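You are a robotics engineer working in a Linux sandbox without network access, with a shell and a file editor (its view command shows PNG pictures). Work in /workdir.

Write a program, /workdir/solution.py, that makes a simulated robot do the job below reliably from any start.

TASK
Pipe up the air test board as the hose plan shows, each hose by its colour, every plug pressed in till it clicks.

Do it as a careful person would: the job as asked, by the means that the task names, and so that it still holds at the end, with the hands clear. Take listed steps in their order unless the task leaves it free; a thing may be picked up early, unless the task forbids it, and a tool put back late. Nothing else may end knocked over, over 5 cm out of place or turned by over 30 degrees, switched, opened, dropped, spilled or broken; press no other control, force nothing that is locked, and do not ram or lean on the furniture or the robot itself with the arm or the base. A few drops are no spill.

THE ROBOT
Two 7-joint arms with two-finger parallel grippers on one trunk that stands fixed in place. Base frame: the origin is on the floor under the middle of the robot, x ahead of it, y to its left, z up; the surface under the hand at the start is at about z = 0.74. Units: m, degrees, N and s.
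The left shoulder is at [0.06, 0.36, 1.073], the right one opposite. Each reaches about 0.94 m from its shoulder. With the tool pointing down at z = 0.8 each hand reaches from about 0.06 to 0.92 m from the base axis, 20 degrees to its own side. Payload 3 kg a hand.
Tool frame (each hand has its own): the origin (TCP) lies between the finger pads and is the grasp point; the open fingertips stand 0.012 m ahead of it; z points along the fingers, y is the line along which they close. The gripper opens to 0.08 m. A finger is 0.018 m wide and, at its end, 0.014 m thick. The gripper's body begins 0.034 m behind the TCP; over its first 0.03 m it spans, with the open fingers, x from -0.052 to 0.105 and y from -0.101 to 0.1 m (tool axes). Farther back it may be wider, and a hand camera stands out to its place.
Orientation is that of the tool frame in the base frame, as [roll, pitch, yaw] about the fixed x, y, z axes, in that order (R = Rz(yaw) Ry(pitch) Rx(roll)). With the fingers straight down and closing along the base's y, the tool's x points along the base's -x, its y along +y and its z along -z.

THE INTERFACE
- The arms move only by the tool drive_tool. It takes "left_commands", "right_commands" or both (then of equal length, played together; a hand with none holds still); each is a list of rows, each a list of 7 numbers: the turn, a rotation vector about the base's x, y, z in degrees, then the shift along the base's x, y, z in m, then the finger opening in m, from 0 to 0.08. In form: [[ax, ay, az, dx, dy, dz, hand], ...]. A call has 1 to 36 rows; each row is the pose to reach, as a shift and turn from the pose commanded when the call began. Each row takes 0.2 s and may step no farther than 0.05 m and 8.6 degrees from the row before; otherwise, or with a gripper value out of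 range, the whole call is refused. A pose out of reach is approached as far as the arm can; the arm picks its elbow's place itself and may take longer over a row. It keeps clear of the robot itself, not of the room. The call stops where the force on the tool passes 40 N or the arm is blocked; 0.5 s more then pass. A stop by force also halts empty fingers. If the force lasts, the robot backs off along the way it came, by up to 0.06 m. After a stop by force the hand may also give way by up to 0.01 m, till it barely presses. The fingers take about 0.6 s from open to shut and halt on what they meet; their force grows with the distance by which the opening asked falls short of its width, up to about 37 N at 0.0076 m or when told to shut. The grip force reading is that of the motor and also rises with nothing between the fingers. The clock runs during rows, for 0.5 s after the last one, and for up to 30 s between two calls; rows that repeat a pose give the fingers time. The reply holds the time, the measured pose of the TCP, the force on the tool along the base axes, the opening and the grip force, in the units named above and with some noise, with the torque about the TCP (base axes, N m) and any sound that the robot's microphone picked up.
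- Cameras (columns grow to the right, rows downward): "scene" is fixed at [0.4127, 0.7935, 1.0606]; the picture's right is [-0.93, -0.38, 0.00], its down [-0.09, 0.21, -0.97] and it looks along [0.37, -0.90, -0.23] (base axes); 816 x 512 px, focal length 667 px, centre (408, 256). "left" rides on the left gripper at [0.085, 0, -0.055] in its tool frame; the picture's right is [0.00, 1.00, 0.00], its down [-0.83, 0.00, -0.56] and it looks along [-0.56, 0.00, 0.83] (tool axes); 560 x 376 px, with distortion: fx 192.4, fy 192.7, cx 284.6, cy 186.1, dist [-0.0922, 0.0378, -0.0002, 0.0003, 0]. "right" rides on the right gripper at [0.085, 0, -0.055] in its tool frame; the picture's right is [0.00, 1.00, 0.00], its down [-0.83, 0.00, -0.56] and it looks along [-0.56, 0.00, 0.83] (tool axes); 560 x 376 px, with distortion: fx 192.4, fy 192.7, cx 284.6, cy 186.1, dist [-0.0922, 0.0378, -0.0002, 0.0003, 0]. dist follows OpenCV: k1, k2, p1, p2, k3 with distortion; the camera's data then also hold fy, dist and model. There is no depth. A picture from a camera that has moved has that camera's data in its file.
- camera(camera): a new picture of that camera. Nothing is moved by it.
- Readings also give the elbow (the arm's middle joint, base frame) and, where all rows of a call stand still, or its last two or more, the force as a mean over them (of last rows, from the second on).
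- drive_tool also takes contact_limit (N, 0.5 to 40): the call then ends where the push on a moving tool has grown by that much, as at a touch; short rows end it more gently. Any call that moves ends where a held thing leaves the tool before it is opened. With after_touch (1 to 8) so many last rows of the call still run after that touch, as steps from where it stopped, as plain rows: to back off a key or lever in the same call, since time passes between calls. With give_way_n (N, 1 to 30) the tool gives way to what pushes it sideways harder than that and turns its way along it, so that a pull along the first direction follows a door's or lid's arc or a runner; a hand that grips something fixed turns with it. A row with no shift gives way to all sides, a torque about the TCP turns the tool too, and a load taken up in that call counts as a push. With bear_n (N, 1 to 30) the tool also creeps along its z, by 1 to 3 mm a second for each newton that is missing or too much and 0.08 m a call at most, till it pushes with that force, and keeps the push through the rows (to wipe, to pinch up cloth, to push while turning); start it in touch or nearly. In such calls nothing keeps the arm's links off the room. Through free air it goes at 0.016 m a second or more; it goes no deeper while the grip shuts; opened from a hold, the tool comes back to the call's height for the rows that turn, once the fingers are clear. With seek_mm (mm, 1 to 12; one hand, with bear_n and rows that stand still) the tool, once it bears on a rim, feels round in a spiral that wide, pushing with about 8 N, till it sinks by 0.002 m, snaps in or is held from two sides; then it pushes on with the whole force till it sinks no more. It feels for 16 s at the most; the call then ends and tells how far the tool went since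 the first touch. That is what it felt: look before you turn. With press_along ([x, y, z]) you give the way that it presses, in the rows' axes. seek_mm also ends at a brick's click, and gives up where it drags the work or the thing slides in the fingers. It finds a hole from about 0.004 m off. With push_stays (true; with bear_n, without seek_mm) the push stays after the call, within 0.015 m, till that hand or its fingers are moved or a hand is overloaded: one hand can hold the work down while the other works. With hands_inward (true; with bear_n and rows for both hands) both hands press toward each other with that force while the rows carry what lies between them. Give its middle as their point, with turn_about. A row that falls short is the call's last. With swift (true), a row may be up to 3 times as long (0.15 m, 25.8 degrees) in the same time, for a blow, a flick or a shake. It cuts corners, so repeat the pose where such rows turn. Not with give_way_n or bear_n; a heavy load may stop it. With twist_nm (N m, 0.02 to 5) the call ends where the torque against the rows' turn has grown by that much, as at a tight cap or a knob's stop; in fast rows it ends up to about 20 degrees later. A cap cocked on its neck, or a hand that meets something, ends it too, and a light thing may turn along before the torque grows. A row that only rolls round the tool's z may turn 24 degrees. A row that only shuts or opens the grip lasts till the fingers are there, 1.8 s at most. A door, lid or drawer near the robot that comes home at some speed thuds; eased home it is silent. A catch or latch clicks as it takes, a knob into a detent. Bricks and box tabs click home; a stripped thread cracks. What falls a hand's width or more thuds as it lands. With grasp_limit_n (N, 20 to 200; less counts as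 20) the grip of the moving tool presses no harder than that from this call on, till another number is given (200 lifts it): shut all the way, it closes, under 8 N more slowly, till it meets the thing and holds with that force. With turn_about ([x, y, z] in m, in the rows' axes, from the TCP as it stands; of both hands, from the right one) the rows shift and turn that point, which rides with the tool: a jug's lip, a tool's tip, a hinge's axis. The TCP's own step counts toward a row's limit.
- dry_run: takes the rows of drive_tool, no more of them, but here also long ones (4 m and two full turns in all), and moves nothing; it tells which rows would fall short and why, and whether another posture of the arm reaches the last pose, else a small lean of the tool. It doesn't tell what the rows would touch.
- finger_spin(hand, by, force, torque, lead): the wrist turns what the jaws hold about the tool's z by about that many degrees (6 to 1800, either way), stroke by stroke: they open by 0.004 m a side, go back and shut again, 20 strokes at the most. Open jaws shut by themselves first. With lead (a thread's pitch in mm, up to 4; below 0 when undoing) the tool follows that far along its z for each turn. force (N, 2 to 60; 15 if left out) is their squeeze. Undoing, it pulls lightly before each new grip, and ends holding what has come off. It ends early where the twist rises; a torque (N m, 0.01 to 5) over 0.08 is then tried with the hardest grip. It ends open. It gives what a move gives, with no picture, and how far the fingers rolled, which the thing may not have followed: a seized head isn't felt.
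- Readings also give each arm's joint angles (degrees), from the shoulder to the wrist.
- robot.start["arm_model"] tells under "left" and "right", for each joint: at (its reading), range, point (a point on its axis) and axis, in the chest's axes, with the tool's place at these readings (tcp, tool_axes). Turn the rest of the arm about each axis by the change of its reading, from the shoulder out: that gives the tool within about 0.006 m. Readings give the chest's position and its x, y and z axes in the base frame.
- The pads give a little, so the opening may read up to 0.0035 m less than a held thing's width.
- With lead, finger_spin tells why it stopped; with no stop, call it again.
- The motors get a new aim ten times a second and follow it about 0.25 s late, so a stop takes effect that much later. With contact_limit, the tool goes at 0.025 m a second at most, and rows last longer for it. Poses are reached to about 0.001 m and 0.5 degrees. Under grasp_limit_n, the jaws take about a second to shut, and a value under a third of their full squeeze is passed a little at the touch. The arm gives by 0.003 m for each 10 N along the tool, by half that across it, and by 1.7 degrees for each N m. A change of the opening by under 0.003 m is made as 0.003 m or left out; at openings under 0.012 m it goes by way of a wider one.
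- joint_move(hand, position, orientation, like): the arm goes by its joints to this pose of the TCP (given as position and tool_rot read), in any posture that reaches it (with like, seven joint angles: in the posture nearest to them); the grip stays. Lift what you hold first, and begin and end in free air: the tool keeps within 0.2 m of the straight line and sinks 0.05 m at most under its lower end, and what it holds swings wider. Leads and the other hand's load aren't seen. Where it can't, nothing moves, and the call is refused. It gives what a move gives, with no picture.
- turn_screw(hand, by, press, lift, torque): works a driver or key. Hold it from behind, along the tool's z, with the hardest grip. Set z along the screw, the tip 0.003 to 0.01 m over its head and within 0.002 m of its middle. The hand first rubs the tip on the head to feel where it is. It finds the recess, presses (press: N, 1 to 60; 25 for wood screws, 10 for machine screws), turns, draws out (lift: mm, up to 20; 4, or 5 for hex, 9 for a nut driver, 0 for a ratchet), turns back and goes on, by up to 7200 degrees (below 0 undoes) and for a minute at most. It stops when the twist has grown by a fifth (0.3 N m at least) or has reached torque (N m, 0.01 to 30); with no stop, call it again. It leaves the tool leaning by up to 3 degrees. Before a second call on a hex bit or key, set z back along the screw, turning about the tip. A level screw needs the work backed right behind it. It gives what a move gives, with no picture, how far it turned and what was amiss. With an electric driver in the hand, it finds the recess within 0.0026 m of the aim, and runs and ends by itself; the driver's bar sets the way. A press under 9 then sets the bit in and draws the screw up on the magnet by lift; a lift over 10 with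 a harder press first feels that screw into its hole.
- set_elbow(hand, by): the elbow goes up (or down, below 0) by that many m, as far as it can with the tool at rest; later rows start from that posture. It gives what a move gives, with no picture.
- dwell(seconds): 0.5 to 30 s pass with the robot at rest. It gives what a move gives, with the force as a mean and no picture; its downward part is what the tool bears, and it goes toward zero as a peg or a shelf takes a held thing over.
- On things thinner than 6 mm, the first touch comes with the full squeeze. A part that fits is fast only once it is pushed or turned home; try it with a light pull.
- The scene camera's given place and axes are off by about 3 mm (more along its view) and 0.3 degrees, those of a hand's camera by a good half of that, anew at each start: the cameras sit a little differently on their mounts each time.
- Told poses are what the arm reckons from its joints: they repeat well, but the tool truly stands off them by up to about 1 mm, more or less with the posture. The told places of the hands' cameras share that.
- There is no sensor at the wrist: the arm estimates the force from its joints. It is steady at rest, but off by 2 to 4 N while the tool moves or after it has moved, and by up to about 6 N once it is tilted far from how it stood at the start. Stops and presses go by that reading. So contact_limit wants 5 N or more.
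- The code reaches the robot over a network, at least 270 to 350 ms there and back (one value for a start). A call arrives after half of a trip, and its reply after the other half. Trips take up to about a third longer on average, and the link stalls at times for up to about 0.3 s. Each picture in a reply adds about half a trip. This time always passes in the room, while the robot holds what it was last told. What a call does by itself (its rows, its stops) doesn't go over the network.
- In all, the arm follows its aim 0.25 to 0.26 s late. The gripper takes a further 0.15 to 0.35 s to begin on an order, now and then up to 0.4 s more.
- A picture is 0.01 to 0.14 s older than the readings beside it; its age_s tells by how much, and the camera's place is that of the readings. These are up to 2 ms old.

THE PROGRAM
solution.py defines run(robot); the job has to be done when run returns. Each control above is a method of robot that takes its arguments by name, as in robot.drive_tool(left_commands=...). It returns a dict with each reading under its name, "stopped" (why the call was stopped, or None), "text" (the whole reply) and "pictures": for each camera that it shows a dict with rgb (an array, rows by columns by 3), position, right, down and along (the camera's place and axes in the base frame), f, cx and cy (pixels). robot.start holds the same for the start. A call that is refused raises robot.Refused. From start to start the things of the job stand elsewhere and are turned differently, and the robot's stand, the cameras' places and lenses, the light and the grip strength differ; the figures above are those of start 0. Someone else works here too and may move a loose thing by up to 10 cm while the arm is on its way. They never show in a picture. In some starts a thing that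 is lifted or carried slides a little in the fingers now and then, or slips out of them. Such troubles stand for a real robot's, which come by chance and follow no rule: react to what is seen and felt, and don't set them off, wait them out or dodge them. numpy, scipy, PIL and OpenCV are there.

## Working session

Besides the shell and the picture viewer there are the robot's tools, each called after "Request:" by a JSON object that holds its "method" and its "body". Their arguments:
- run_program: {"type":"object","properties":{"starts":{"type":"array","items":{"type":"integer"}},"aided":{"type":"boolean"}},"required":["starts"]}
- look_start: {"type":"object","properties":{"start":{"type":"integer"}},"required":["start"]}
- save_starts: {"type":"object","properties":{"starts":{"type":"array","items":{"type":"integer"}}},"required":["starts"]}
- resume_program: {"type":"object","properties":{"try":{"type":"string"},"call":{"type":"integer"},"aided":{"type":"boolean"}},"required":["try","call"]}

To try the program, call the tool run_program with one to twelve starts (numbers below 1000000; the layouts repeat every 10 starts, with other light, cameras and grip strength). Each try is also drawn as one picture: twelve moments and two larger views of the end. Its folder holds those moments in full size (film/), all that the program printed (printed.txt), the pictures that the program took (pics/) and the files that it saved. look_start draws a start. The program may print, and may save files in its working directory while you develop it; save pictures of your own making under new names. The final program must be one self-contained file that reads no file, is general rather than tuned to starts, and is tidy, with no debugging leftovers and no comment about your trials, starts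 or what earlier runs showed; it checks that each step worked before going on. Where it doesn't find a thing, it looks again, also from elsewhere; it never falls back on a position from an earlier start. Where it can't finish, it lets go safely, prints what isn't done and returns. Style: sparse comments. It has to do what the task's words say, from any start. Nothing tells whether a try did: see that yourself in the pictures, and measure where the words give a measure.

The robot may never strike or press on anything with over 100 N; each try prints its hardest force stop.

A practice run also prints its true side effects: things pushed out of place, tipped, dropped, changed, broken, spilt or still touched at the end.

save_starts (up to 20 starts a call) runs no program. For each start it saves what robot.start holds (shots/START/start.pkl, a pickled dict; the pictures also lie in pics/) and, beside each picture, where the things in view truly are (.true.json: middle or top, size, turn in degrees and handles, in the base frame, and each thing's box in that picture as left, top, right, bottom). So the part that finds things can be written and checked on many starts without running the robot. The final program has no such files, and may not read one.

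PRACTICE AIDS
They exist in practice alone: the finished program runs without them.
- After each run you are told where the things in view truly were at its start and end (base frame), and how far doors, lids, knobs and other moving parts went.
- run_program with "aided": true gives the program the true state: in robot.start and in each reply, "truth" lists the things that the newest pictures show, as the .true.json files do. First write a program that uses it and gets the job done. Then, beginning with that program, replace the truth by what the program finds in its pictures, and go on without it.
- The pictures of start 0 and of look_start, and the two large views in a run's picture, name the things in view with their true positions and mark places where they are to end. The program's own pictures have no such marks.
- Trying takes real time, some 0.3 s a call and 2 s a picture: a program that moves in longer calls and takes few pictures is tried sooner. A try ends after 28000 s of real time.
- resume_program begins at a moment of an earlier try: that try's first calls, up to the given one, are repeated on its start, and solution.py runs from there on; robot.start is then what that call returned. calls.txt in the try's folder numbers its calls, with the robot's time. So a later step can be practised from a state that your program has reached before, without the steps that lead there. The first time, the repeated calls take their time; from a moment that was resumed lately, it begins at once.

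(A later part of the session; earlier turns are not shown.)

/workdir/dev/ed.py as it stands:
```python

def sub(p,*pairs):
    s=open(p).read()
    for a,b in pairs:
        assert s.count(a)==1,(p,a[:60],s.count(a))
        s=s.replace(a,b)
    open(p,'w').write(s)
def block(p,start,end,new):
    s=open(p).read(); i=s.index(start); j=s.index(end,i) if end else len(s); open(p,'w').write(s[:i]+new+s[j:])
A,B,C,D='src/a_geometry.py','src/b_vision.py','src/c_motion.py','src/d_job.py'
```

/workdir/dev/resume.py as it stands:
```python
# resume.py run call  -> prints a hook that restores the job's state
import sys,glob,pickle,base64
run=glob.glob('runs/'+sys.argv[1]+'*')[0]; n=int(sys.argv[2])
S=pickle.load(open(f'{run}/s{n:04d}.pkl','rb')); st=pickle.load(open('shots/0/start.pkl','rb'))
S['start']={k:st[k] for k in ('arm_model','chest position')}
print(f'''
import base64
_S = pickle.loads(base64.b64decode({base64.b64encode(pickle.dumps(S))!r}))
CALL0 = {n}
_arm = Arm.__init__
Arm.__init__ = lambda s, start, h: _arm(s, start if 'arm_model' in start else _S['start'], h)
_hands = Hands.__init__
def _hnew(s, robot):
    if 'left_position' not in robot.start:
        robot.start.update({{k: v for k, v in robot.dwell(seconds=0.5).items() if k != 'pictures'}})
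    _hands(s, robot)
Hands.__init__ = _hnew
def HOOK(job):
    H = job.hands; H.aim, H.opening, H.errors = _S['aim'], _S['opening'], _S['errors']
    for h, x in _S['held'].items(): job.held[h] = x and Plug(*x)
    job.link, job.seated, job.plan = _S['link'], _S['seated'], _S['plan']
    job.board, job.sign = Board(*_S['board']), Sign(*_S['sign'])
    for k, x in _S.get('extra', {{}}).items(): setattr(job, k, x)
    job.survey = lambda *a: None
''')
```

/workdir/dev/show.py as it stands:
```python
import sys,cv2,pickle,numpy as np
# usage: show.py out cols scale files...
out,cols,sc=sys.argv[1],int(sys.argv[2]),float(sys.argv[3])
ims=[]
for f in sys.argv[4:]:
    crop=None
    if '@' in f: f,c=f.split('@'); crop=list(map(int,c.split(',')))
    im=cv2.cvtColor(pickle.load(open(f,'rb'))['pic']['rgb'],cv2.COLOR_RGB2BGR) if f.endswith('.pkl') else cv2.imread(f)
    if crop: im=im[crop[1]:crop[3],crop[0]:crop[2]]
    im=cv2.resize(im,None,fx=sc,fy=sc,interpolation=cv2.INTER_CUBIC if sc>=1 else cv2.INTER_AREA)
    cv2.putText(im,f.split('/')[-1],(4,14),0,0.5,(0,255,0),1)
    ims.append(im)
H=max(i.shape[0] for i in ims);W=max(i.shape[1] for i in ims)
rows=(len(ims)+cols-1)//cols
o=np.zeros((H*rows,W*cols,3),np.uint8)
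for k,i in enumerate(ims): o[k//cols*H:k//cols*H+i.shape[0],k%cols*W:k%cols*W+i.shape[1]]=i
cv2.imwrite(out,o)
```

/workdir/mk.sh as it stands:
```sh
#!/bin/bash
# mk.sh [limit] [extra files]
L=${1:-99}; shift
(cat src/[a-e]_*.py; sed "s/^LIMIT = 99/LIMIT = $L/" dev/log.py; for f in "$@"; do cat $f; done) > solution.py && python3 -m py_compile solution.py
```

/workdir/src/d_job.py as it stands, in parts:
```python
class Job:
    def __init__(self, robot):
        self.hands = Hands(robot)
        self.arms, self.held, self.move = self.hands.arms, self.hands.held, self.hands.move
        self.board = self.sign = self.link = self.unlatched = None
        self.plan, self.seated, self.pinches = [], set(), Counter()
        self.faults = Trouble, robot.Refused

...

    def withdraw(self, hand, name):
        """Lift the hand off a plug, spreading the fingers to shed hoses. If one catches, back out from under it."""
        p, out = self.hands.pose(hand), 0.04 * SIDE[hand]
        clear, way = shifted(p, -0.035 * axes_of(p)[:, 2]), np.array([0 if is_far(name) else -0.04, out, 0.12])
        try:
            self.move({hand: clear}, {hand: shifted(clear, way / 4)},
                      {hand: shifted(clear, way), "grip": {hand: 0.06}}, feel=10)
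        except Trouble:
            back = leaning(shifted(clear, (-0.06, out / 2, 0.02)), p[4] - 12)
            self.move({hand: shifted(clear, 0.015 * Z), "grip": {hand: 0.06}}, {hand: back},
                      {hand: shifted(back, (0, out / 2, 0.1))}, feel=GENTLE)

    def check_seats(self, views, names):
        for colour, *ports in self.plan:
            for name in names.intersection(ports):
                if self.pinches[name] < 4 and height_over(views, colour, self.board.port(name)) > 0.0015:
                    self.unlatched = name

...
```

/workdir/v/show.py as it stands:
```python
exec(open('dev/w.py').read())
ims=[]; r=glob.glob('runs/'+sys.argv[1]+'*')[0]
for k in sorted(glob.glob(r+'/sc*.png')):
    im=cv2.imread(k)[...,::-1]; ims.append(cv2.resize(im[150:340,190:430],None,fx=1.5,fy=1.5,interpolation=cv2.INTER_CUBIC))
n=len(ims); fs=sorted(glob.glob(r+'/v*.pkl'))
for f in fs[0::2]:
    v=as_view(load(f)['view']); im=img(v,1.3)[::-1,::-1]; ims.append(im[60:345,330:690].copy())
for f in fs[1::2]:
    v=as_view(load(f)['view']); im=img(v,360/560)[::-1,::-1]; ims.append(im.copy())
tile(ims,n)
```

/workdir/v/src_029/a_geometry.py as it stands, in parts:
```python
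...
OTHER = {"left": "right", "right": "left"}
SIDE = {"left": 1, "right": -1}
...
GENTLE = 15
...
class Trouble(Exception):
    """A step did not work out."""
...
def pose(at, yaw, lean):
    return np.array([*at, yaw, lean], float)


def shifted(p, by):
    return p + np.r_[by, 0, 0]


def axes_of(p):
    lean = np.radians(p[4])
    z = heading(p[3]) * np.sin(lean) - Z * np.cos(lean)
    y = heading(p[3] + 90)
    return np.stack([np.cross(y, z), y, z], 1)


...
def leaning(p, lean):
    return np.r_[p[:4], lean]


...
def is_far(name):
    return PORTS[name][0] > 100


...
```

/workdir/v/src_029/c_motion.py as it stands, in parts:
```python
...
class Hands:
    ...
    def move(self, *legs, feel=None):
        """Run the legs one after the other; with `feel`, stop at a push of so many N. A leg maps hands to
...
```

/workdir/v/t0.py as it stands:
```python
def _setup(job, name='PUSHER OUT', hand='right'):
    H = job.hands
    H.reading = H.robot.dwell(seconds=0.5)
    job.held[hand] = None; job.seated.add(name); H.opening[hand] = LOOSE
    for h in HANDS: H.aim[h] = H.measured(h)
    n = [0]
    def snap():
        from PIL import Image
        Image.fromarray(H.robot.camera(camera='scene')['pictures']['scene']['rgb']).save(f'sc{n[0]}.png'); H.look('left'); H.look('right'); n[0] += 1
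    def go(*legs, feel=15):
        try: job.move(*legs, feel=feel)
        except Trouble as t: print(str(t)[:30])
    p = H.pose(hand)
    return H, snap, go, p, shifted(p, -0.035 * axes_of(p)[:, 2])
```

```bash
cd /workdir; cat runs/034_start64/log.txt | grep -v look | cut -c1-160; cat runs/034_start64/printed.txt; sed -n 280,340p runs/029_start64/log.txt | grep -v look | cut -c1-190
```

```text
  #179 t507 gap63 room17 need209 r [ 779.4 -132.3  890.2] y30 l42 F[-1  6 -3] w59.2 q[  6  18 101  46  -2 -60] stopped in row 4 (right hand): the force on the t
  #180 t514 gap62 room6 need209 r [ 723.8 -143.2  908. ] y32 l30 F[ 3  9 -5] w59.2 q[ 23  -2 112  38  12 -46] stopped in row 5 (right hand): the force on the to
hifted(clear, 0.015 * Z), "grip": {hand: 0.06}}, {hand: back},
    ~~~~~~~~~^^^^^^^^^^^^^^^^^^^^^^^^^^^^^^^^^^^^^^^^^^^^^^^^^^^^^^^^^^^^^^^^^^^^^^^
              {hand: shifted(back, (0, out / 2, 0.1))}, feel=GENTLE)
              ^^^^^^^^^^^^^^^^^^^^^^^^^^^^^^^^^^^^^^^^^^^^^^^^^^^^^^
  File "solution.py", line 686, in move
    rows = self.send(rows, {"contact_limit": feel} if feel else {})
  File "solution.py", line 1344, in g
    r = f(*a, **k)
  File "solution.py", line 718, in send
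    raise Trouble(stopped)
<run_path>.Trouble: stopped in row 5 (right hand): the force on the tool changed by as much as was asked; the commanded pose now lies on the row's line, as far along as the tool got

  open {'P', '1 B', 'PUSHER BACK', 'AIR', '3 B', '2 B', 'GATE BACK'}
unplug ['SLIDE BACK'] after #203
  #204 t585 gap719 room284 need0 r [ 690.5 -459.6 1029.7] y0 l-0 F[ 4  2 -1] w24.1 q[ -7  -2 101   0  61  -9] 
  #205 t589 gap294 room88 need0 r [783.7 -28.5 938.4] y5 l27 F[ 4  2 -1] w24.1 q[ 28  -3  85 -17  29  34] 
  #206 t594 gap294 room20 need0 r [783.1 -28.6 858.8] y5 l30 F[ 3  2 -1] w24.1 q[ 30  -7  86 -19  18  39] 
  #207 t596 gap313 room4 need0 r [805.3 -26.7 820.5] y5 l30 F[ 0 -1  1] w24.1 q[ 29  -6  76 -18  19  38] 
  #208 t602 gap327 room-1 need0 r [806.2 -28.2 820.8] y5 l30 F[ 1 -2  1] w14.0 q[ 29  -6  76 -18  19  38] 
  #209 t605 gap309 room5 need0 r [805.9 -26.5 869.7] y5 l30 F[ 2  2 -2] w13.3 q[ 28  -5  79 -18  22  36]  heard: pop
catch ['left'] after #209
hoist ['right'] after #209
  #210 t620 gap285 room58 need0 r [ 679.9  -26.3 1189.5] y5 l15 F[ 3  2 -2] w12.9 q[28  3 81 -8 67 27] 
  #211 t624 gap320 room337 need0 r [ 655.2 -312.9 1189.7] y70 l30 F[ 1  4 -2] w12.9 q[  3  -6 106  31  68 -83] 
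  #212 t630 gap150 room123 need0 l [ 667.2 -142.8  977.4] y-50 l47 F[ 1  0 -2] w50.0 q[ 19  22 100 -15  -1  -5] 
  #214 t633 gap153 room104 need0 l [ 638.6 -271.7  918.7] y-50 l47 F[ 0  0 -1] w50.0 q[ 42   6  77 -12   2   5] 
  #216 t635 gap153 room104 need0 l [ 638.5 -271.7  918.5] y-50 l47 F[ 0  0 -1] w50.0 q[ 42   6  77 -12   2   5] 
  sight [ 676.  -314.3  911.8] slant -21 aside -4 score 0.91
  #218 t641 gap123 room98 need0 l [ 581.1 -202.6  918.4] y-50 l47 F[-1  0  0] w50.0 q[ 42   3 104 -12 -11   7] r [ 626.9 -258.2 1190.1] y-15 l30 F[ 2  0 -3] w12.9 q[ -7  19 123 -15  42  36] 
  #219 t644 gap30 room109 need0 l [ 667.  -142.2  976.9] y-50 l47 F[ 0 -1 -1] w50.0 q[ 20  22 100 -11  -2  -8] 
  #221 t647 gap97 room111 need0 l [ 587.4 -238.2  919.2] y-50 l47 F[0 1 0] w50.0 q[46  2 96 -6 -8  3] 
  #223 t649 gap100 room111 need0 l [ 587.5 -238.   919.1] y-50 l47 F[0 1 0] w50.0 q[46  2 96 -6 -8  3] 
  sight [ 625.2 -281.3  912.1] slant -7 aside 16 score 0.98
  #225 t651 gap57 room109 need0 l [ 619.4 -274.8  918.8] y-50 l45 F[ 0  1 -2] w43.0 q[46  3 81 -6  3  2] 
  #226 t653 gap57 room112 need0 l [ 619.6 -274.7  918.9] y-50 l45 F[ 0  0 -2] w12.6 q[45  4 81 -6  3  2] 
insert ['right', 'SLIDE BACK'] after #226
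  #227 t660 gap13 room85 need294 l [832.3 139.4 996.5] y-70 l40 F[-1  0 -2] w12.6 q[-15  38  77  12  42 -70] r [805.9 -25.5 937.4] y5 l32 F[ 5  2 -4] w12.6 q[ 42 -21  82   4  24  22] 
  #228 t664 gap19 room15 need209 l [832.6 108.7 917.2] y-70 l40 F[0 0 0] w12.6 q[-11  36  76  10  35 -71] r [806.  -26.1 858.4] y5 l30 F[ 4  1 -3] w12.6 q[ 39 -18  79   6  20  22] 
  measured False at [-0.   0.  13.7] angle 30.0 side 0.0 tip [11.7  0.  34.1] score 1.00
  #231 t668 gap13 room31 need174 l [832.7 108.8 917.2] y-70 l40 F[0 0 0] w12.6 q[-11  36  76  10  35 -71] r [806.  -26.4 878.2] y5 l30 F[ 2  4 -4] w12.6 q[ 39 -19  80   5  21  22] 
  measured False at [-0.   0.  13.7] angle 30.0 side 0.0 tip [11.7  0.  34.1] score 1.00
  #234 t671 gap13 room48 need169 l [832.7 108.8 917.2] y-70 l40 F[0 0 0] w12.6 q[-11  36  76  10  35 -71] r [806.  -26.3 898.4] y5 l30 F[ 5  1 -4] w12.6 q[ 40 -19  80   5  23  22] 
  measured True at [ 6.5  0.6 22.1] angle 44.4 side 0.2 tip [22.9  0.7 38.9] score 0.46
  #237 t678 gap13 room35 need199 l [832.3 108.4 917.1] y-70 l40 F[ 0  0 -1] w12.6 q[-11  36  76  10  35 -71] r [801.9 -27.4 906.2] y5 l45 F[ 3  2 -3] w12.6 q[ 48 -29  90   1   3  31] 
  measured True at [ 5.9  0.6 22.1] angle 40.6 side 0.1 tip [21.2  0.7 39.9] score 0.45
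enter ['right', 'SLIDE BACK'] after #239
sweep ['right', 'SLIDE BACK'] after #239
  #240 t687 gap16 room0 need217 l [832.7 123.8 917.4] y-70 l40 F[0 0 0] w12.6 q[-13  37  77  11  35 -72] r [803.3 -26.9 844.5] y5 l41 F[ 5  2 -4] w12.6 q[ 44 -25  85   2   4  30] 
  #241 t689 gap34 room4 need212 r [804.8 -27.5 841.9] y5 l41 F[ 3 -1  9] w12.3 q[ 44 -25  84   2   3  31] 
  #242 t690 gap31 room4 need209 r [803.1 -27.2 851.9] y5 l41 F[ 2  2 -5] w12.3 q[ 44 -25  85   2   4  30] 
pivot ['right'] after #242
  #243 t704 gap15 room17 need207 l [775.4 191.6 917.3] y-80 l32 F[ 0 -1  0] w12.6 q[-21  37  90   8  42 -81] r [727.8  61.2 858.8] y0 l10 F[ 2  1 -1] w12.3 q[ 45 -17  68  11  50  29] 
  #244 t708 gap14 room14 need206 r [714.4  61.9 867.8] y0 l10 F[ 3  2 -3] w3.2 q[ 46 -17  73  10  48  30] 
back_off [] after #244
TROUBLE a plug slipped in the fingers
```

```bash
cd /workdir && cat > v/t1.py <<'E'
def _work(job):
    H, snap, go, p, clear = _setup(job)
    way = np.array([0, -0.04, 0.12])
    snap()
    go({'right': clear}); snap()
    go({'right': shifted(clear, way / 4)}); snap()
    go({'grip': {'right': 0.06}, 'wait': 3}); snap()
    go({'right': shifted(clear, way)}, feel=10); snap()
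Job.work = _work
E
./mk.sh 99 v/hook.py v/t0.py v/t1.py
```

```text
(no output)
```

Request:
{"method": "resume_program", "body": {"try": "029_start64", "call": 177}}

```text
start 64: the program ran to its end; ended at 519 s after 20 calls; force stops 0; side effects: ab blue5 b is still touched; ab blue3 is still touched; picture: runs/035_start64/film.png
truly, at the start (base frame, m): blue air hose middle [0.702, 0.344, 0.743]; blue hose plug middle [0.656, 0.254, 0.747], turned -16.0 degrees; blue hose plug middle [0.692, 0.243, 0.747], turned 163.0 degrees; blue air hose middle [0.735, -0.393, 0.743]; blue hose plug middle [0.7, -0.297, 0.747], turned 10.0 degrees; blue hose plug middle [0.738, -0.291, 0.747], turned -172.0 degrees; blue air hose middle [0.836, -0.328, 0.743]; blue hose plug middle [0.872, -0.233, 0.747], turned -31.0 degrees; blue hose plug middle [0.905, -0.253, 0.747], turned 148.0 degrees; yellow air hose middle [0.663, -0.385, 0.743]; yellow hose plug middle [0.622, -0.293, 0.747], turned -172.0 degrees; yellow hose plug middle [0.659, -0.284, 0.747], turned -170.0 degrees; yellow air hose middle [0.787, 0.352, 0.743]; yellow hose plug middle [0.752, 0.257, 0.747], turned -7.0 degrees; yellow hose plug middle [0.79, 0.25, 0.747], turned 169.0 degrees; yellow air hose middle [0.88, 0.319, 0.743]
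truly, at the end (base frame, m): blue air hose middle [0.755, 0.07, 0.885]; blue hose plug middle [0.706, -0.004, 0.808], turned -105.0 degrees; blue hose plug middle [0.812, 0.136, 0.808], turned 148.0 degrees; blue air hose middle [0.793, -0.101, 0.855]; blue hose plug middle [0.708, -0.117, 0.808], turned 13.0 degrees; blue hose plug middle [0.812, 0.015, 0.808], turned -71.0 degrees; blue air hose middle [0.87, -0.047, 0.894]; blue hose plug middle [0.812, -0.104, 0.808], turned 34.0 degrees; blue hose plug middle [0.836, 0.027, 0.91], turned -125.0 degrees; yellow air hose middle [0.755, -0.09, 0.862]; yellow hose plug middle [0.664, -0.116, 0.808], turned -91.0 degrees; yellow hose plug middle [0.812, -0.026, 0.808], turned 41.0 degrees; yellow air hose middle [0.787, 0.352, 0.743]; yellow hose plug middle [0.752, 0.257, 0.747], turned -9.0 degrees; yellow hose plug middle [0.79, 0.25, 0.747], turned 169.0 degrees; yellow air hose middle [0.88, 0.319, 0.743]
stopped in row 2 (right hand):
```

```bash
cd /workdir && rm -f v/a.png; python3 v/show.py 035; cat runs/035_start64/log.txt | grep -v look | cut -c1-160; cat runs/035_start64/printed.txt
```

```text
  #182 t506 gap72 room17 need209 r [ 785.  -120.5  840.5] y30 l42 F[ 4  4 -3] w24.1 q[  6  21  96  45  -7 -64] 
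  #186 t510 gap64 room33 need209 r [ 784.8 -130.6  870.6] y30 l42 F[ 1  3 -2] w23.8 q[  6  19  98  46  -4 -62] 
  #190 t514 gap64 room39 need209 r [ 783.5 -128.7  870. ] y30 l42 F[-2  3 -2] w59.2 q[  6  19  98  46  -4 -62] 
  #194 t518 gap65 room60 need209 r [ 780.1 -131.5  891.1] y31 l41 F[ 0  6 -5] w59.2 q[  6  18 101  46  -1 -60] stopped in row 2 (right hand): the force on the t
stopped in row 2 (right hand):
```

View /workdir/v/a.png

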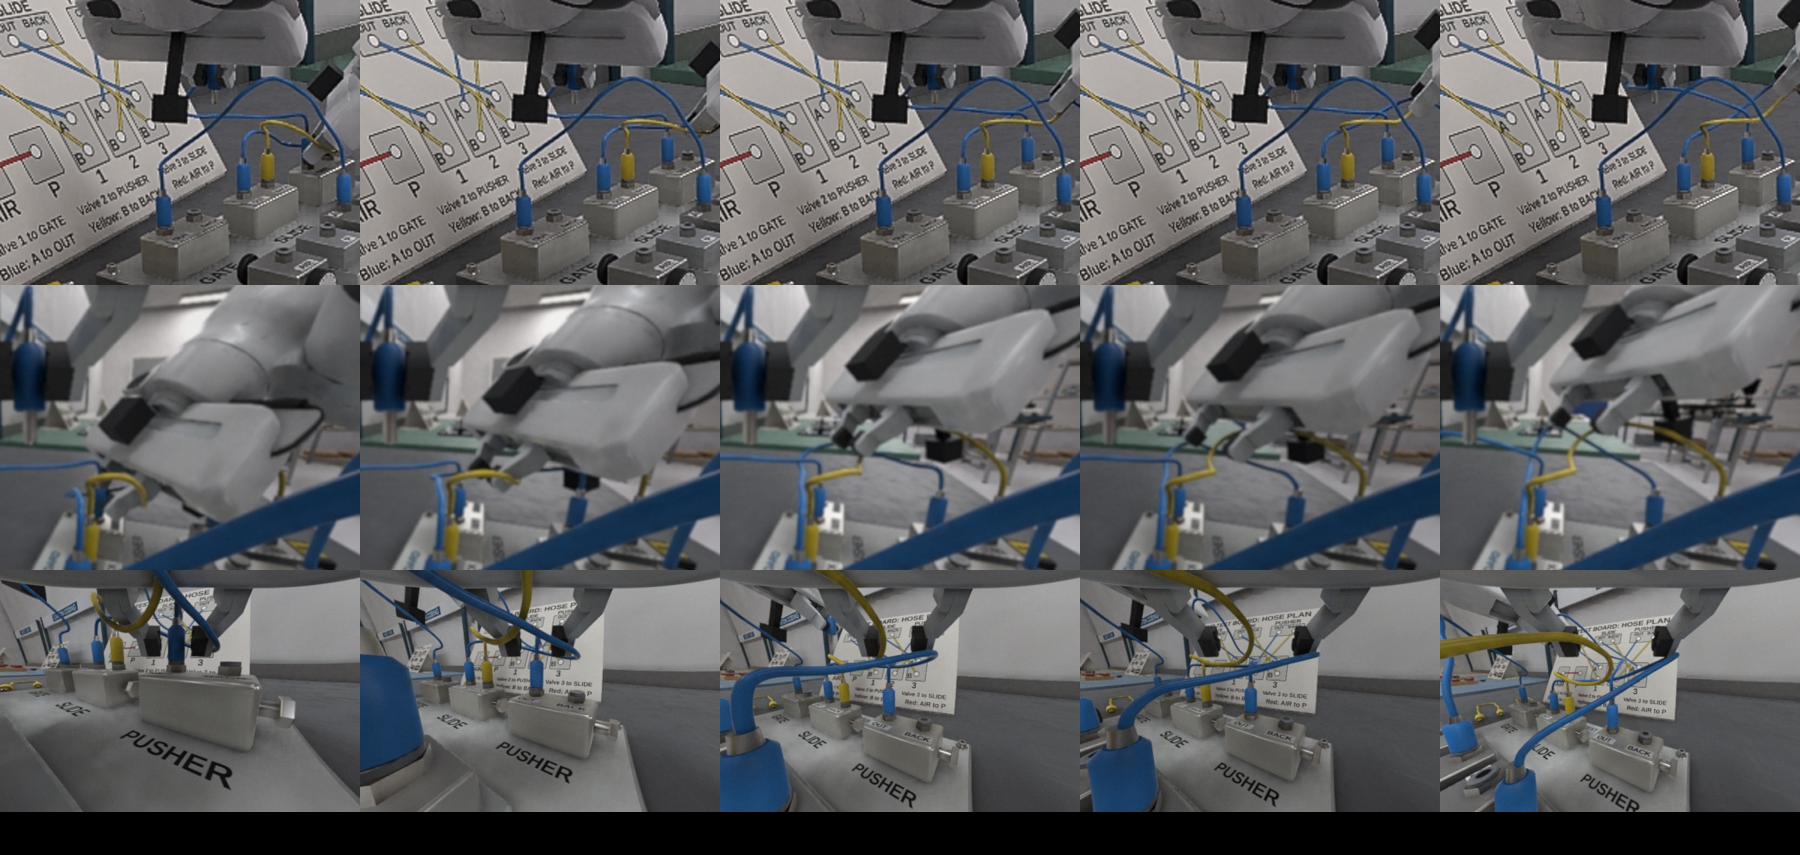

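```bash
cd /workdir && cat > v/t1.py <<'E'
def _work(job):
    H, snap, go, p, clear = _setup(job)
    way = np.array([0, -0.04, 0.12])
    go({'right': clear}, {'right': shifted(clear, way)}, feel=10); snap()
    q = H.pose('right'); o = H.pose('left')
    go({'right': shifted(clear, (0, 0.015, 0.05)), 'left': shifted(o, (0, 0.015, 0))}, feel=None); snap()
    go({'right': shifted(clear, (0, 0.015, 0.12))}, feel=10); snap()
Job.work = _work
E
./mk.sh 99 v/hook.py v/t0.py v/t1.py
```

```text
(no output)
```

Request:
{"method": "resume_program", "body": {"try": "029_start64", "call": 177}}

```text
start 64: the program ran to its end; ended at 520 s after 13 calls; force stops 0; side effects: ab blue5 b is still touched; picture: runs/036_start64/film.png
truly, at the start (base frame, m): blue air hose middle [0.702, 0.344, 0.743]; blue hose plug middle [0.656, 0.254, 0.747], turned -16.0 degrees; blue hose plug middle [0.692, 0.243, 0.747], turned 163.0 degrees; blue air hose middle [0.735, -0.393, 0.743]; blue hose plug middle [0.7, -0.297, 0.747], turned 10.0 degrees; blue hose plug middle [0.738, -0.291, 0.747], turned -172.0 degrees; blue air hose middle [0.836, -0.328, 0.743]; blue hose plug middle [0.872, -0.233, 0.747], turned -31.0 degrees; blue hose plug middle [0.905, -0.253, 0.747], turned 148.0 degrees; yellow air hose middle [0.663, -0.385, 0.743]; yellow hose plug middle [0.622, -0.293, 0.747], turned -172.0 degrees; yellow hose plug middle [0.659, -0.284, 0.747], turned -170.0 degrees; yellow air hose middle [0.787, 0.352, 0.743]; yellow hose plug middle [0.752, 0.257, 0.747], turned -7.0 degrees; yellow hose plug middle [0.79, 0.25, 0.747], turned 169.0 degrees; yellow air hose middle [0.88, 0.319, 0.743]
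truly, at the end (base frame, m): blue air hose middle [0.755, 0.07, 0.885]; blue hose plug middle [0.706, -0.004, 0.808], turned -105.0 degrees; blue hose plug middle [0.812, 0.136, 0.808], turned 148.0 degrees; blue air hose middle [0.796, -0.091, 0.858]; blue hose plug middle [0.707, -0.116, 0.808], turned 12.0 degrees; blue hose plug middle [0.812, 0.015, 0.808], turned -71.0 degrees; blue air hose middle [0.869, -0.04, 0.896]; blue hose plug middle [0.812, -0.104, 0.808], turned 34.0 degrees; blue hose plug middle [0.836, 0.042, 0.909], turned -125.0 degrees; yellow air hose middle [0.755, -0.09, 0.863]; yellow hose plug middle [0.664, -0.116, 0.808], turned -91.0 degrees; yellow hose plug middle [0.812, -0.026, 0.808], turned 41.0 degrees; yellow air hose middle [0.787, 0.352, 0.743]; yellow hose plug middle [0.752, 0.257, 0.747], turned -9.0 degrees; yellow hose plug middle [0.79, 0.25, 0.747], turned 169.0 degrees; yellow air hose middle [0.88, 0.319, 0.743]
stopped in row 4 (right hand):
```

```bash
cd /workdir && rm -f v/a.png; python3 v/show.py 036; cat runs/036_start64/log.txt | grep -v look | cut -c1-200; cat runs/036_start64/printed.txt
```

```text
  #179 t508 gap64 room17 need209 r [ 780.  -140.6  915.3] y31 l41 F[ 1  6 -5] w23.4 q[  7  16 102  45   1 -59] stopped in row 4 (right hand): the force on the tool changed by as much as was asked; the
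  #183 t512 gap50 room36 need221 l [832.5  50.7 917.1] y-70 l40 F[1 0 0] w12.6 q[  0  28  70  18  35 -71] r [ 786.5 -108.3  892.2] y30 l42 F[ 2  4 -1] w24.1 q[ 12  13  98  43  -2 -56] 
  #187 t518 gap47 room65 need221 r [ 784.8 -104.3  960.6] y31 l42 F[ 2  4 -3] w24.1 q[ 18   5 100  40   6 -48] 
stopped in row 4 (right hand):
```

View /workdir/v/a.png

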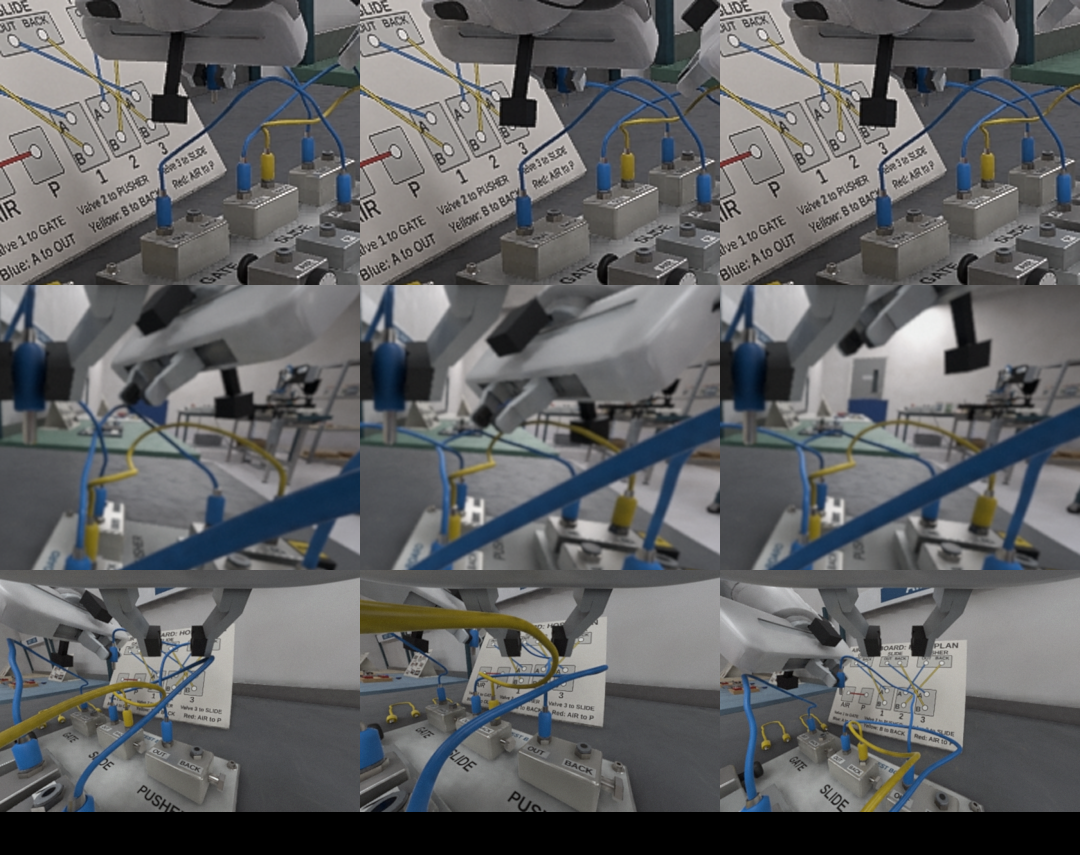

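```bash
cd /workdir && cp v/hook.py v/hook64.py; python3 dev/resume.py 029_start63 176 | sed 's/^CALL0 = 176/CALL0 = 180/' > v/hook63.py; cat > v/t1.py <<'E'
def _work(job):
    H, snap, go, p, clear = _setup(job)
    o = H.pose('left')
    go({'right': clear}, {'right': shifted(clear, (0, 0.02, 0.12)), 'left': shifted(o, (0, 0.02, 0))}, feel=10)
    go({'right': job.arms['right'].home}, feel=10)
Job.work = _work
E
./mk.sh 99 v/hook64.py v/t0.py v/t1.py
```

```text
(no output)
```

Request:
{"method": "resume_program", "body": {"try": "029_start64", "call": 177}}

```text
start 64: the program ran to its end; ended at 526 s after 3 calls; force stops 0; side effects: ab blue5 b is still touched; picture: runs/037_start64/film.png
truly, at the start (base frame, m): blue air hose middle [0.702, 0.344, 0.743]; blue hose plug middle [0.656, 0.254, 0.747], turned -16.0 degrees; blue hose plug middle [0.692, 0.243, 0.747], turned 163.0 degrees; blue air hose middle [0.735, -0.393, 0.743]; blue hose plug middle [0.7, -0.297, 0.747], turned 10.0 degrees; blue hose plug middle [0.738, -0.291, 0.747], turned -172.0 degrees; blue air hose middle [0.836, -0.328, 0.743]; blue hose plug middle [0.872, -0.233, 0.747], turned -31.0 degrees; blue hose plug middle [0.905, -0.253, 0.747], turned 148.0 degrees; yellow air hose middle [0.663, -0.385, 0.743]; yellow hose plug middle [0.622, -0.293, 0.747], turned -172.0 degrees; yellow hose plug middle [0.659, -0.284, 0.747], turned -170.0 degrees; yellow air hose middle [0.787, 0.352, 0.743]; yellow hose plug middle [0.752, 0.257, 0.747], turned -7.0 degrees; yellow hose plug middle [0.79, 0.25, 0.747], turned 169.0 degrees; yellow air hose middle [0.88, 0.319, 0.743]
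truly, at the end (base frame, m): blue air hose middle [0.755, 0.07, 0.885]; blue hose plug middle [0.706, -0.004, 0.808], turned -105.0 degrees; blue hose plug middle [0.812, 0.136, 0.808], turned 148.0 degrees; blue air hose middle [0.801, -0.081, 0.841]; blue hose plug middle [0.706, -0.116, 0.808], turned 13.0 degrees; blue hose plug middle [0.812, 0.016, 0.808], turned -71.0 degrees; blue air hose middle [0.867, -0.028, 0.88]; blue hose plug middle [0.812, -0.104, 0.808], turned 34.0 degrees; blue hose plug middle [0.836, 0.047, 0.91], turned -125.0 degrees; yellow air hose middle [0.755, -0.09, 0.863]; yellow hose plug middle [0.664, -0.116, 0.808], turned -91.0 degrees; yellow hose plug middle [0.812, -0.026, 0.808], turned 41.0 degrees; yellow air hose middle [0.787, 0.352, 0.743]; yellow hose plug middle [0.752, 0.257, 0.747], turned -9.0 degrees; yellow hose plug middle [0.79, 0.25, 0.747], turned 169.0 degrees; yellow air hose middle [0.88, 0.319, 0.743]
```

```bash
cd /workdir && cat runs/037_start64/log.txt | grep -v look | cut -c1-220; ./mk.sh 99 v/hook63.py v/t0.py v/t1.py
```

```text
  #179 t509 gap47 room17 need225 l [832.6  55.6 917.5] y-70 l40 F[ 0 -1 -1] w12.6 q[  0  28  71  18  35 -72] r [ 784.4 -100.6  960.7] y30 l42 F[ 2  3 -2] w24.1 q[ 20   3 100  41   5 -48] 
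  #180 t525 gap89 room120 need225 r [ 689.9 -460.2 1030.1] y-0 l0 F[ 1  2 -1] w24.1 q[ 23 -36 101  14  62 -18] 
```

Request:
{"method": "resume_program", "body": {"try": "029_start63", "call": 180}}

```text
start 63: the program ran to its end; ended at 533 s after 3 calls; force stops 0; side effects: ab blue5 a is still touched; picture: runs/038_start63/film.png
truly, at the start (base frame, m): blue air hose middle [0.69, 0.296, 0.743]; blue hose plug middle [0.664, 0.198, 0.747], turned -4.0 degrees; blue hose plug middle [0.702, 0.196, 0.747], turned 175.0 degrees; blue air hose middle [0.719, -0.393, 0.743]; blue hose plug middle [0.701, -0.287, 0.747], turned 3.0 degrees; blue hose plug middle [0.739, -0.3, 0.747], turned -176.0 degrees; blue air hose middle [0.823, -0.433, 0.746]; blue hose plug middle [0.809, -0.336, 0.747], turned -168.0 degrees; blue hose plug middle [0.846, -0.336, 0.748], turned -177.0 degrees; yellow air hose middle [0.632, -0.423, 0.743]; yellow hose plug middle [0.616, -0.323, 0.747], turned 173.0 degrees; yellow hose plug middle [0.654, -0.324, 0.747], turned 176.0 degrees; yellow air hose middle [0.768, 0.303, 0.743]; yellow hose plug middle [0.757, 0.202, 0.747], turned 7.0 degrees; yellow hose plug middle [0.795, 0.205, 0.747], turned -176.0 degrees; yellow air hose middle [0.852, 0.295, 0.743]
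truly, at the end (base frame, m): blue air hose middle [0.757, 0.02, 0.884]; blue hose plug middle [0.706, -0.054, 0.808], turned -104.0 degrees; blue hose plug middle [0.812, 0.086, 0.808], turned 158.0 degrees; blue air hose middle [0.791, -0.118, 0.851]; blue hose plug middle [0.812, -0.034, 0.808], turned 19.0 degrees; blue hose plug middle [0.706, -0.166, 0.808], turned -69.0 degrees; blue air hose middle [0.849, -0.075, 0.875]; blue hose plug middle [0.834, -0.003, 0.91], turned -56.0 degrees; blue hose plug middle [0.812, -0.154, 0.808], turned -144.0 degrees; yellow air hose middle [0.754, -0.141, 0.864]; yellow hose plug middle [0.664, -0.166, 0.808], turned -91.0 degrees; yellow hose plug middle [0.812, -0.076, 0.808], turned 36.0 degrees; yellow air hose middle [0.768, 0.303, 0.743]; yellow hose plug middle [0.757, 0.202, 0.747], turned 4.0 degrees; yellow hose plug middle [0.795, 0.205, 0.747], turned -177.0 degrees; yellow air hose middle [0.852, 0.295, 0.743]
```

```bash
cd /workdir && cat runs/038_start63/log.txt | grep -v look | cut -c1-220
```

```text
  #182 t519 gap51 room16 need226 l [831.1   4.9 918.4] y-70 l40 F[0 1 1] w12.6 q[  0  35  64   4  35 -62] r [ 780.9 -151.6  959. ] y30 l48 F[ 1  1 -2] w23.9 q[ -9  33 107  34  -8 -55] 
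  #183 t533 gap90 room110 need226 r [ 689.  -459.6 1030.2] y0 l-0 F[ 2  1 -2] w23.9 q[  9 -20 101   7  62 -14] 
```

```bash
cd /workdir && python3 - <<'E'
exec(open('dev/ed.py').read())
block(D,'    def withdraw(','    def check_seats(','''    def withdraw(self, hand, name):
        """Lift the open hand off a plug. Where a hose catches on it, give the hose slack and leave another way."""
        p, other, out = self.hands.pose(hand), OTHER[hand], 0.02 * SIDE[hand] * Y
        clear, aside = shifted(p, -0.035 * axes_of(p)[:, 2]), shifted(self.hands.pose(other), -out)
        back = leaning(shifted(clear, out - 0.06 * X + 0.02 * Z), p[4] - 12)
        ways = [[{hand: shifted(clear, 2 * out + 0.12 * Z - (0 if is_far(name) else 0.04) * X)}],
                [{hand: back}, {hand: shifted(back, out + 0.1 * Z)}],
                [{hand: shifted(clear, up * Z - out), other: aside} for up in (0.07, 0.12)]]
        if name.startswith("PUSHER"):
            # The slide's hoses arch against the fingers here, and pull toward the middle of the board.
            ways.reverse()
        for way, up, feel in zip(ways, (0, 0.015, 0.015), (10, 13, GENTLE)):
            with contextlib.suppress(Trouble):
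                return self.move({hand: shifted(clear, up * Z)}, *way, feel=feel)
        raise Trouble(f"a hose clings to the {hand} hand")

''')
sub(D,('self.faults = Trouble, robot.Refused','self.faults = Trouble, robot.Refused, ValueError'))
E
sed -n '/def withdraw/,/def check_seats/p' src/d_job.py; grep -n "fetch\|TROUBLE" runs/029_start66/log.txt | cut -c1-100
```

```text
    def withdraw(self, hand, name):
        """Lift the open hand off a plug. Where a hose catches on it, give the hose slack and leave another way."""
        p, other, out = self.hands.pose(hand), OTHER[hand], 0.02 * SIDE[hand] * Y
        clear, aside = shifted(p, -0.035 * axes_of(p)[:, 2]), shifted(self.hands.pose(other), -out)
        back = leaning(shifted(clear, out - 0.06 * X + 0.02 * Z), p[4] - 12)
        ways = [[{hand: shifted(clear, 2 * out + 0.12 * Z - (0 if is_far(name) else 0.04) * X)}],
                [{hand: back}, {hand: shifted(back, out + 0.1 * Z)}],
                [{hand: shifted(clear, up * Z - out), other: aside} for up in (0.07, 0.12)]]
        if name.startswith("PUSHER"):
            # The slide's hoses arch against the fingers here, and pull toward the middle of the board.
            ways.reverse()
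        for way, up, feel in zip(ways, (0, 0.015, 0.015), (10, 13, GENTLE)):
            with contextlib.suppress(Trouble):
                return self.move({hand: shifted(clear, up * Z)}, *way, feel=feel)
        raise Trouble(f"a hose clings to the {hand} hand")

    def check_seats(self, views, names):
14:fetch [] after #12
76:fetch [] after #58
139:fetch [] after #104
198:fetch [] after #147
276:fetch [] after #204
336:fetch [] after #248
401:fetch [] after #296
443:TROUBLE the plug is not home in AIR
452:TROUBLE a plug slipped in the fingers
507:TROUBLE a plug slipped in the fingers
515:TROUBLE a plug slipped in the fingers
```

```bash
cd /workdir && sed -n 420,560p runs/029_start66/log.txt | grep -v look | sed -E 's/ q\[[^]]*\]//g' | cut -c1-170
```

```text
  sight [696.3 278.6 953.2] slant 1 aside 8 score 1.00
  #313 t903 gap31 room135 need0 r [690.  270.4 960.8] y50 l48 F[0 1 1] w40.0 
  #314 t905 gap31 room136 need0 r [690.  270.2 960.5] y50 l48 F[0 1 1] w12.2 
insert ['left', 'AIR'] after #314
  #315 t909 gap27 room131 need154 l [676.4 137.9 937.8] y-40 l15 F[3 0 0] w12.4 r [752.4  56.9 977.3] y95 l25 F[-1  1  1] w12.2 
  #316 t915 gap34 room49 need138 l [677.  136.8 854.1] y-40 l45 F[ 3 -1  2] w12.4 r [753.4  85.2 892.8] y95 l25 F[-1  1  2] w12.2 
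  measured True at [-1.8 -1.2 12.6] angle 50.2 side 0.2 tip [16.3 -1.1 27.6] score 0.55
enter ['left', 'AIR'] after #318
sweep ['left', 'AIR'] after #318
  #319 t922 gap47 room26 need154 l [676.2 138.6 830.8] y-40 l50 F[ 6 -2  2] w12.4 r [753.9  70.3 892.8] y95 l25 F[-2  1  0] w12.2 
  #320 t925 gap66 room15 need148 l [676.5 139.1 822.1] y-40 l50 F[ 2 -2 10] w12.4 
press ['left', 'AIR'] after #320
  #321 t927 gap75 room-1 need161 l [675.9 139.3 814.5] y-40 l51 F[ 9 -4 25] w12.9 
  #322 t928 gap85 room-2 need162 l [675.9 139.3 813.5] y-40 l51 F[ 7 -3 25] w12.9 
  #323 t932 gap82 room-2 need164 l [675.9 139.  808.9] y-40 l51 F[ 8 -3 15] w12.9  heard: snap
  #324 t935 gap79 room-3 need152 l [676.1 139.  809.1] y-40 l50 F[ 4 -2  2] w23.7 
  height 1.9
  #327 t944 gap83 room18 need152 l [615.7 196.3 951.2] y-40 l50 F[3 0 0] w23.7 
back_off [] after #327
TROUBLE the plug is not home in AIR
  #328 t945 gap110 room130 need152 l [615.7 195.9 951. ] y-40 l50 F[3 1 2] w23.7 
  #329 t946 gap110 room55 need152 l [615.7 196.  951. ] y-40 l50 F[3 1 2] w23.7 r [753.7  70.3 892.9] y95 l25 F[-1  2  0] w12.2 
  #330 t950 gap121 room142 need152 l [ 690.5  460.6 1029.7] y0 l0 F[ 2 -2  1] w23.7 
  #331 t952 gap121 room142 need152 l [ 690.   459.5 1029.7] y0 l-0 F[ 2 -1 -1] w23.7 
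unplug ['AIR'] after #331
  #332 t954 gap284 room284 need152 l [ 690.   459.7 1029.5] y0 l-0 F[ 2 -1 -1] w23.7 
  #333 t958 gap39 room65 need258 l [ 673.   250.6 1007.6] y-70 l15 F[1 0 1] w23.7 r [ 697.9  134.2 1018.9] y84 l18 F[0 1 1] w0.0 stopped in row 14 (right hand): the held 
back_off [] after #333
TROUBLE a plug slipped in the fingers
  #334 t959 gap41 room165 need0 l [ 673.   250.5 1007.5] y-70 l15 F[ 1 -1  1] w23.7 r [ 697.8  134.3 1019. ] y84 l18 F[0 1 1] w23.9 
  #335 t960 gap41 room165 need0 l [ 673.   250.5 1007.5] y-70 l15 F[ 1 -1  1] w23.7 r [ 697.8  134.3 1018.9] y84 l18 F[0 1 1] w23.9 
  #336 t965 gap109 room167 need0 l [ 690.2  459.5 1029.9] y-0 l0 F[0 0 1] w23.7 r [ 689.9 -460.1 1030.4] y-0 l-0 F[-1  1  0] w23.9 
unplug ['AIR'] after #336
  #337 t966 gap719 room284 need0 l [ 690.2  459.7 1030. ] y-0 l0 F[0 0 1] w23.7 
  #338 t970 gap442 room93 need0 l [650.2 158.3 937.3] y-40 l15 F[ 2 -1  0] w23.7 
  #339 t975 gap447 room27 need0 l [651.  158.1 848.3] y-40 l47 F[5 0 2] w23.7 
  #340 t977 gap477 room2 need0 l [676.6 136.8 816.9] y-40 l47 F[3 0 2] w23.7 
  #341 t980 gap477 room-2 need0 l [677.1 137.5 817.3] y-40 l47 F[5 1 2] w12.9 
  #342 t982 gap459 room16 need0 l [676.2 136.7 867. ] y-40 l47 F[ 4 -2  0] w12.9  heard: pop
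catch ['right'] after #342
hoist ['left'] after #342
  #343 t992 gap413 room97 need0 l [ 680.1  137.  1074.9] y-40 l15 F[2 2 2] w12.9 
  #344 t996 gap436 room252 need0 l [ 654.6  312.5 1075. ] y-70 l45 F[6 0 2] w12.9 
  #345 t1002 gap100 room127 need0 r [667.8 142.4 977.7] y50 l47 F[1 1 1] w49.9 
  #347 t1004 gap84 room139 need0 r [626.4 213.3 956.2] y50 l47 F[0 1 1] w49.9 
  #349 t1006 gap84 room145 need0 r [626.5 213.2 956.2] y50 l47 F[0 1 1] w49.9 
  sight [664.9 259.2 948.2] slant 61 aside 12 score 0.83
  #351 t1008 gap64 room111 need0 r [657.6 251.5 953.4] y50 l60 F[-1  1  1] w38.0 
  #352 t1011 gap64 room111 need0 r [658.3 250.8 953.5] y50 l60 F[-1  1  2] w12.2 
insert ['left', 'AIR'] after #352
  #353 t1016 gap27 room126 need190 l [675.8 138.3 938.2] y-40 l15 F[2 0 0] w12.9 r [753.4  57.1 975.1] y95 l25 F[-1  0  1] w12.6 
  #354 t1022 gap35 room51 need164 l [676.4 136.8 856.7] y-40 l47 F[ 4 -2  2] w12.9 r [752.9  85.9 892.9] y95 l25 F[-1  2  0] w12.6 
  measured True at [ 0.4 -0.7 12.1] angle 49.5 side 0.0 tip [18.2 -0.7 27.3] score 0.56
enter ['left', 'AIR'] after #356
sweep ['left', 'AIR'] after #356
  #357 t1032 gap49 room27 need184 l [677.1 137.6 832.4] y-40 l50 F[ 3 -1  1] w12.9 r [753.   64.8 892.5] y95 l25 F[-1  1  0] w12.6 
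  #358 t1034 gap68 room16 need171 l [676.7 138.7 823.4] y-40 l50 F[1 1 7] w12.9 
press ['left', 'AIR'] after #358
  #359 t1037 gap77 room0 need183 l [676.  139.2 815.6] y-40 l51 F[ 6 -4 27] w12.9 
  #360 t1038 gap87 room0 need183 l [676.  139.2 815.6] y-40 l51 F[ 6 -3 27] w12.9 
  #361 t1042 gap84 room0 need185 l [675.9 139.2 815.3] y-40 l50 F[ 6 -4 25] w12.9 
  #362 t1044 gap81 room12 need176 l [676.3 139.3 815.5] y-40 l50 F[ 1 -5  2] w12.9 
  #363 t1045 gap77 room12 need175 l [676.  139.  815.6] y-40 l50 F[ 9  1 -1] w12.9 
  #364 t1046 gap79 room12 need175 l [676.2 139.1 815.7] y-40 l50 F[ 4 -1 -1] w12.9 
  play 0.4
  #365 t1049 gap79 room-3 need173 l [676.1 139.1 815.6] y-40 l49 F[4 1 2] w23.7 
  #366 t1052 gap57 room1 need173 l [681.4 133.4 846.1] y-40 l50 F[ 4 -2  5] w5.3 
  #367 t1055 gap59 room-3 need173 l [680.8 134.1 841.3] y-40 l51 F[ 9 -3 28] w5.3  heard: snap
  #368 t1058 gap60 room-2 need173 l [680.4 134.8 841.4] y-40 l50 F[ 4 -1  3] w24.4 
  height 1.2
  #371 t1066 gap70 room27 need173 l [620.5 191.6 984.1] y-40 l50 F[2 0 0] w24.4 
insert ['right', 'P'] after #371
  #372 t1070 gap125 room160 need173 l [ 689.8  460.3 1030.8] y0 l0 F[2 2 2] w24.4 
  #373 t1072 gap125 room160 need173 l [ 690.   459.9 1030.4] y0 l-0 F[ 1 -1  1] w24.4 
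  #374 t1078 gap213 room43 need177 r [682.8  61.  858.2] y40 l-1 F[-1  0  3] w4.6 
back_off [] after #374
TROUBLE a plug slipped in the fingers
  #375 t1080 gap228 room284 need126 l [ 690.2  459.9 1030.1] y0 l-0 F[2 0 0] w24.4 
  #376 t1082 gap228 room50 need137 l [ 689.8  460.1 1049.3] y0 l-0 F[1 0 0] w24.4 r [682.9  61.  877.7] y40 l-1 F[-1  1 -1] w4.6 
  #377 t1083 gap220 room284 need137 l [ 690.1  459.9 1030.2] y-0 l-0 F[0 1 2] w24.4 
lay_down [] after #377
  #378 t1084 gap220 room50 need137 r [682.9  60.5 877.7] y40 l-1 F[-1  1 -1] w4.6 
  #379 t1087 gap220 room37 need0 l [ 690.   459.9 1029.9] y-0 l-0 F[1 0 1] w50.4 r [682.9  60.5 877.7] y40 l-1 F[-1  1 -1] w50.6 
back_off [] after #379
TROUBLE a plug slipped in the fingers
  #380 t1089 gap220 room37 need0 l [ 690.   459.9 1029.9] y-0 l-0 F[1 0 1] w50.4 r [682.9  60.5 877.7] y40 l-1 F[-1  1 -1] w50.6 
  #381 t1093 gap220 room59 need0 l [ 689.7  460.1 1110. ] y-0 l-0 F[1 1 0] w50.4 r [682.7  60.5 958.1] y40 l-1 F[ 0  0 -1] w50.6 
  #382 t1098 gap259 room120 need0 l [ 689.1  461.  1030. ] y-0 l-0 F[2 1 1] w50.4 r [ 690.  -459.7 1029.9] y0 l-0 F[ 0  1 -1] w50.6 
inspect [] after #382
  #383 t1102 gap69 room122 need0 l [733.6 123.2 972.6] y0 l5 F[ 0 -2  0] w80.0 r [ 733.2 -147.   972.5] y0 l5 F[-1  1  1] w80.0 
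  #386 t1106 gap68 room119 need0 l [743.8 138.8 972.6] y-70 l20 F[ 2 -1  2] w80.0 r [ 742.9 -162.   972.5] y70 l20 F[-1  1  1] w80.0 
  height -0.2
  height -0.5
  height -0.4
  height 0.3
  height -0.3
  height -0.8
  height -0.2
  height -1.0
  height 0.1
  height -0.6
  height -0.2
  height 0.0
  height -0.2
  #389 t1111 gap280 room135 need0 l [ 690.   461.1 1029.3] y-0 l0 F[ 1 -1  2] w80.0 r [ 690.4 -459.7 1030. ] y-0 l0 F[1 1 0] w80.0 
  #390 t1113 gap280 room135 need0 l [ 689.6  460.5 1029.8] y-0 l-0 F[0 1 2] w80.0 r [ 689.7 -460.3 1029.8] y0 l0 F[-1 -1  1] w80.0 
  open {'P'}
unplug ['AIR'] after #390
  #391 t1114 gap719 room284 need0 l [ 689.7  460.6 1029.9] y-0 l-0 F[0 1 2] w23.9 
  #392 t1118 gap442 room93 need0 l [651.6 157.6 937.7] y-40 l15 F[0 0 1] w23.9 
  #393 t1124 gap447 room27 need0 l [651.6 158.6 847.4] y-40 l47 F[4 0 2] w23.9 
  #394 t1126 gap477 room2 need0 l [676.4 137.6 816.7] y-40 l47 F[ 2 -2  4] w23.9 
  #395 t1128 gap477 room-2 need0 l [676.5 137.8 816.8] y-40 l47 F[ 5 -1  5] w12.9 
  #396 t1130 gap459 room16 need0 l [676.3 137.1 866.1] y-40 l47 F[ 5 -1  1] w12.9  heard: pop
catch ['right'] after #396
hoist ['left'] after #396
  #397 t1140 gap413 room97 need0 l [ 680.   137.3 1074.2] y-40 l15 F[2 2 1] w12.9 
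  #398 t1144 gap436 room252 need0 l [ 654.7  312.7 1074.4] y-70 l45 F[ 3 -1  2] w12.9 
  #399 t1150 gap100 room127 need0 r [667.4 142.2 978.1] y50 l47 F[-1  1  1] w49.9 
  #401 t1152 gap86 room140 need0 r [618.  214.  956.3] y50 l47 F[0 2 0] w49.9 
  #403 t1154 gap86 room149 need0 r [618.1 214.  956.3] y50 l47 F[0 2 0] w49.9 
  sight [655.4 257.4 948.5] slant 52 aside -9 score 0.96
  #405 t1157 gap66 room114 need0 r [648.8 249.1 954.2] y50 l60 F[-1  0  1] w38.0 
```

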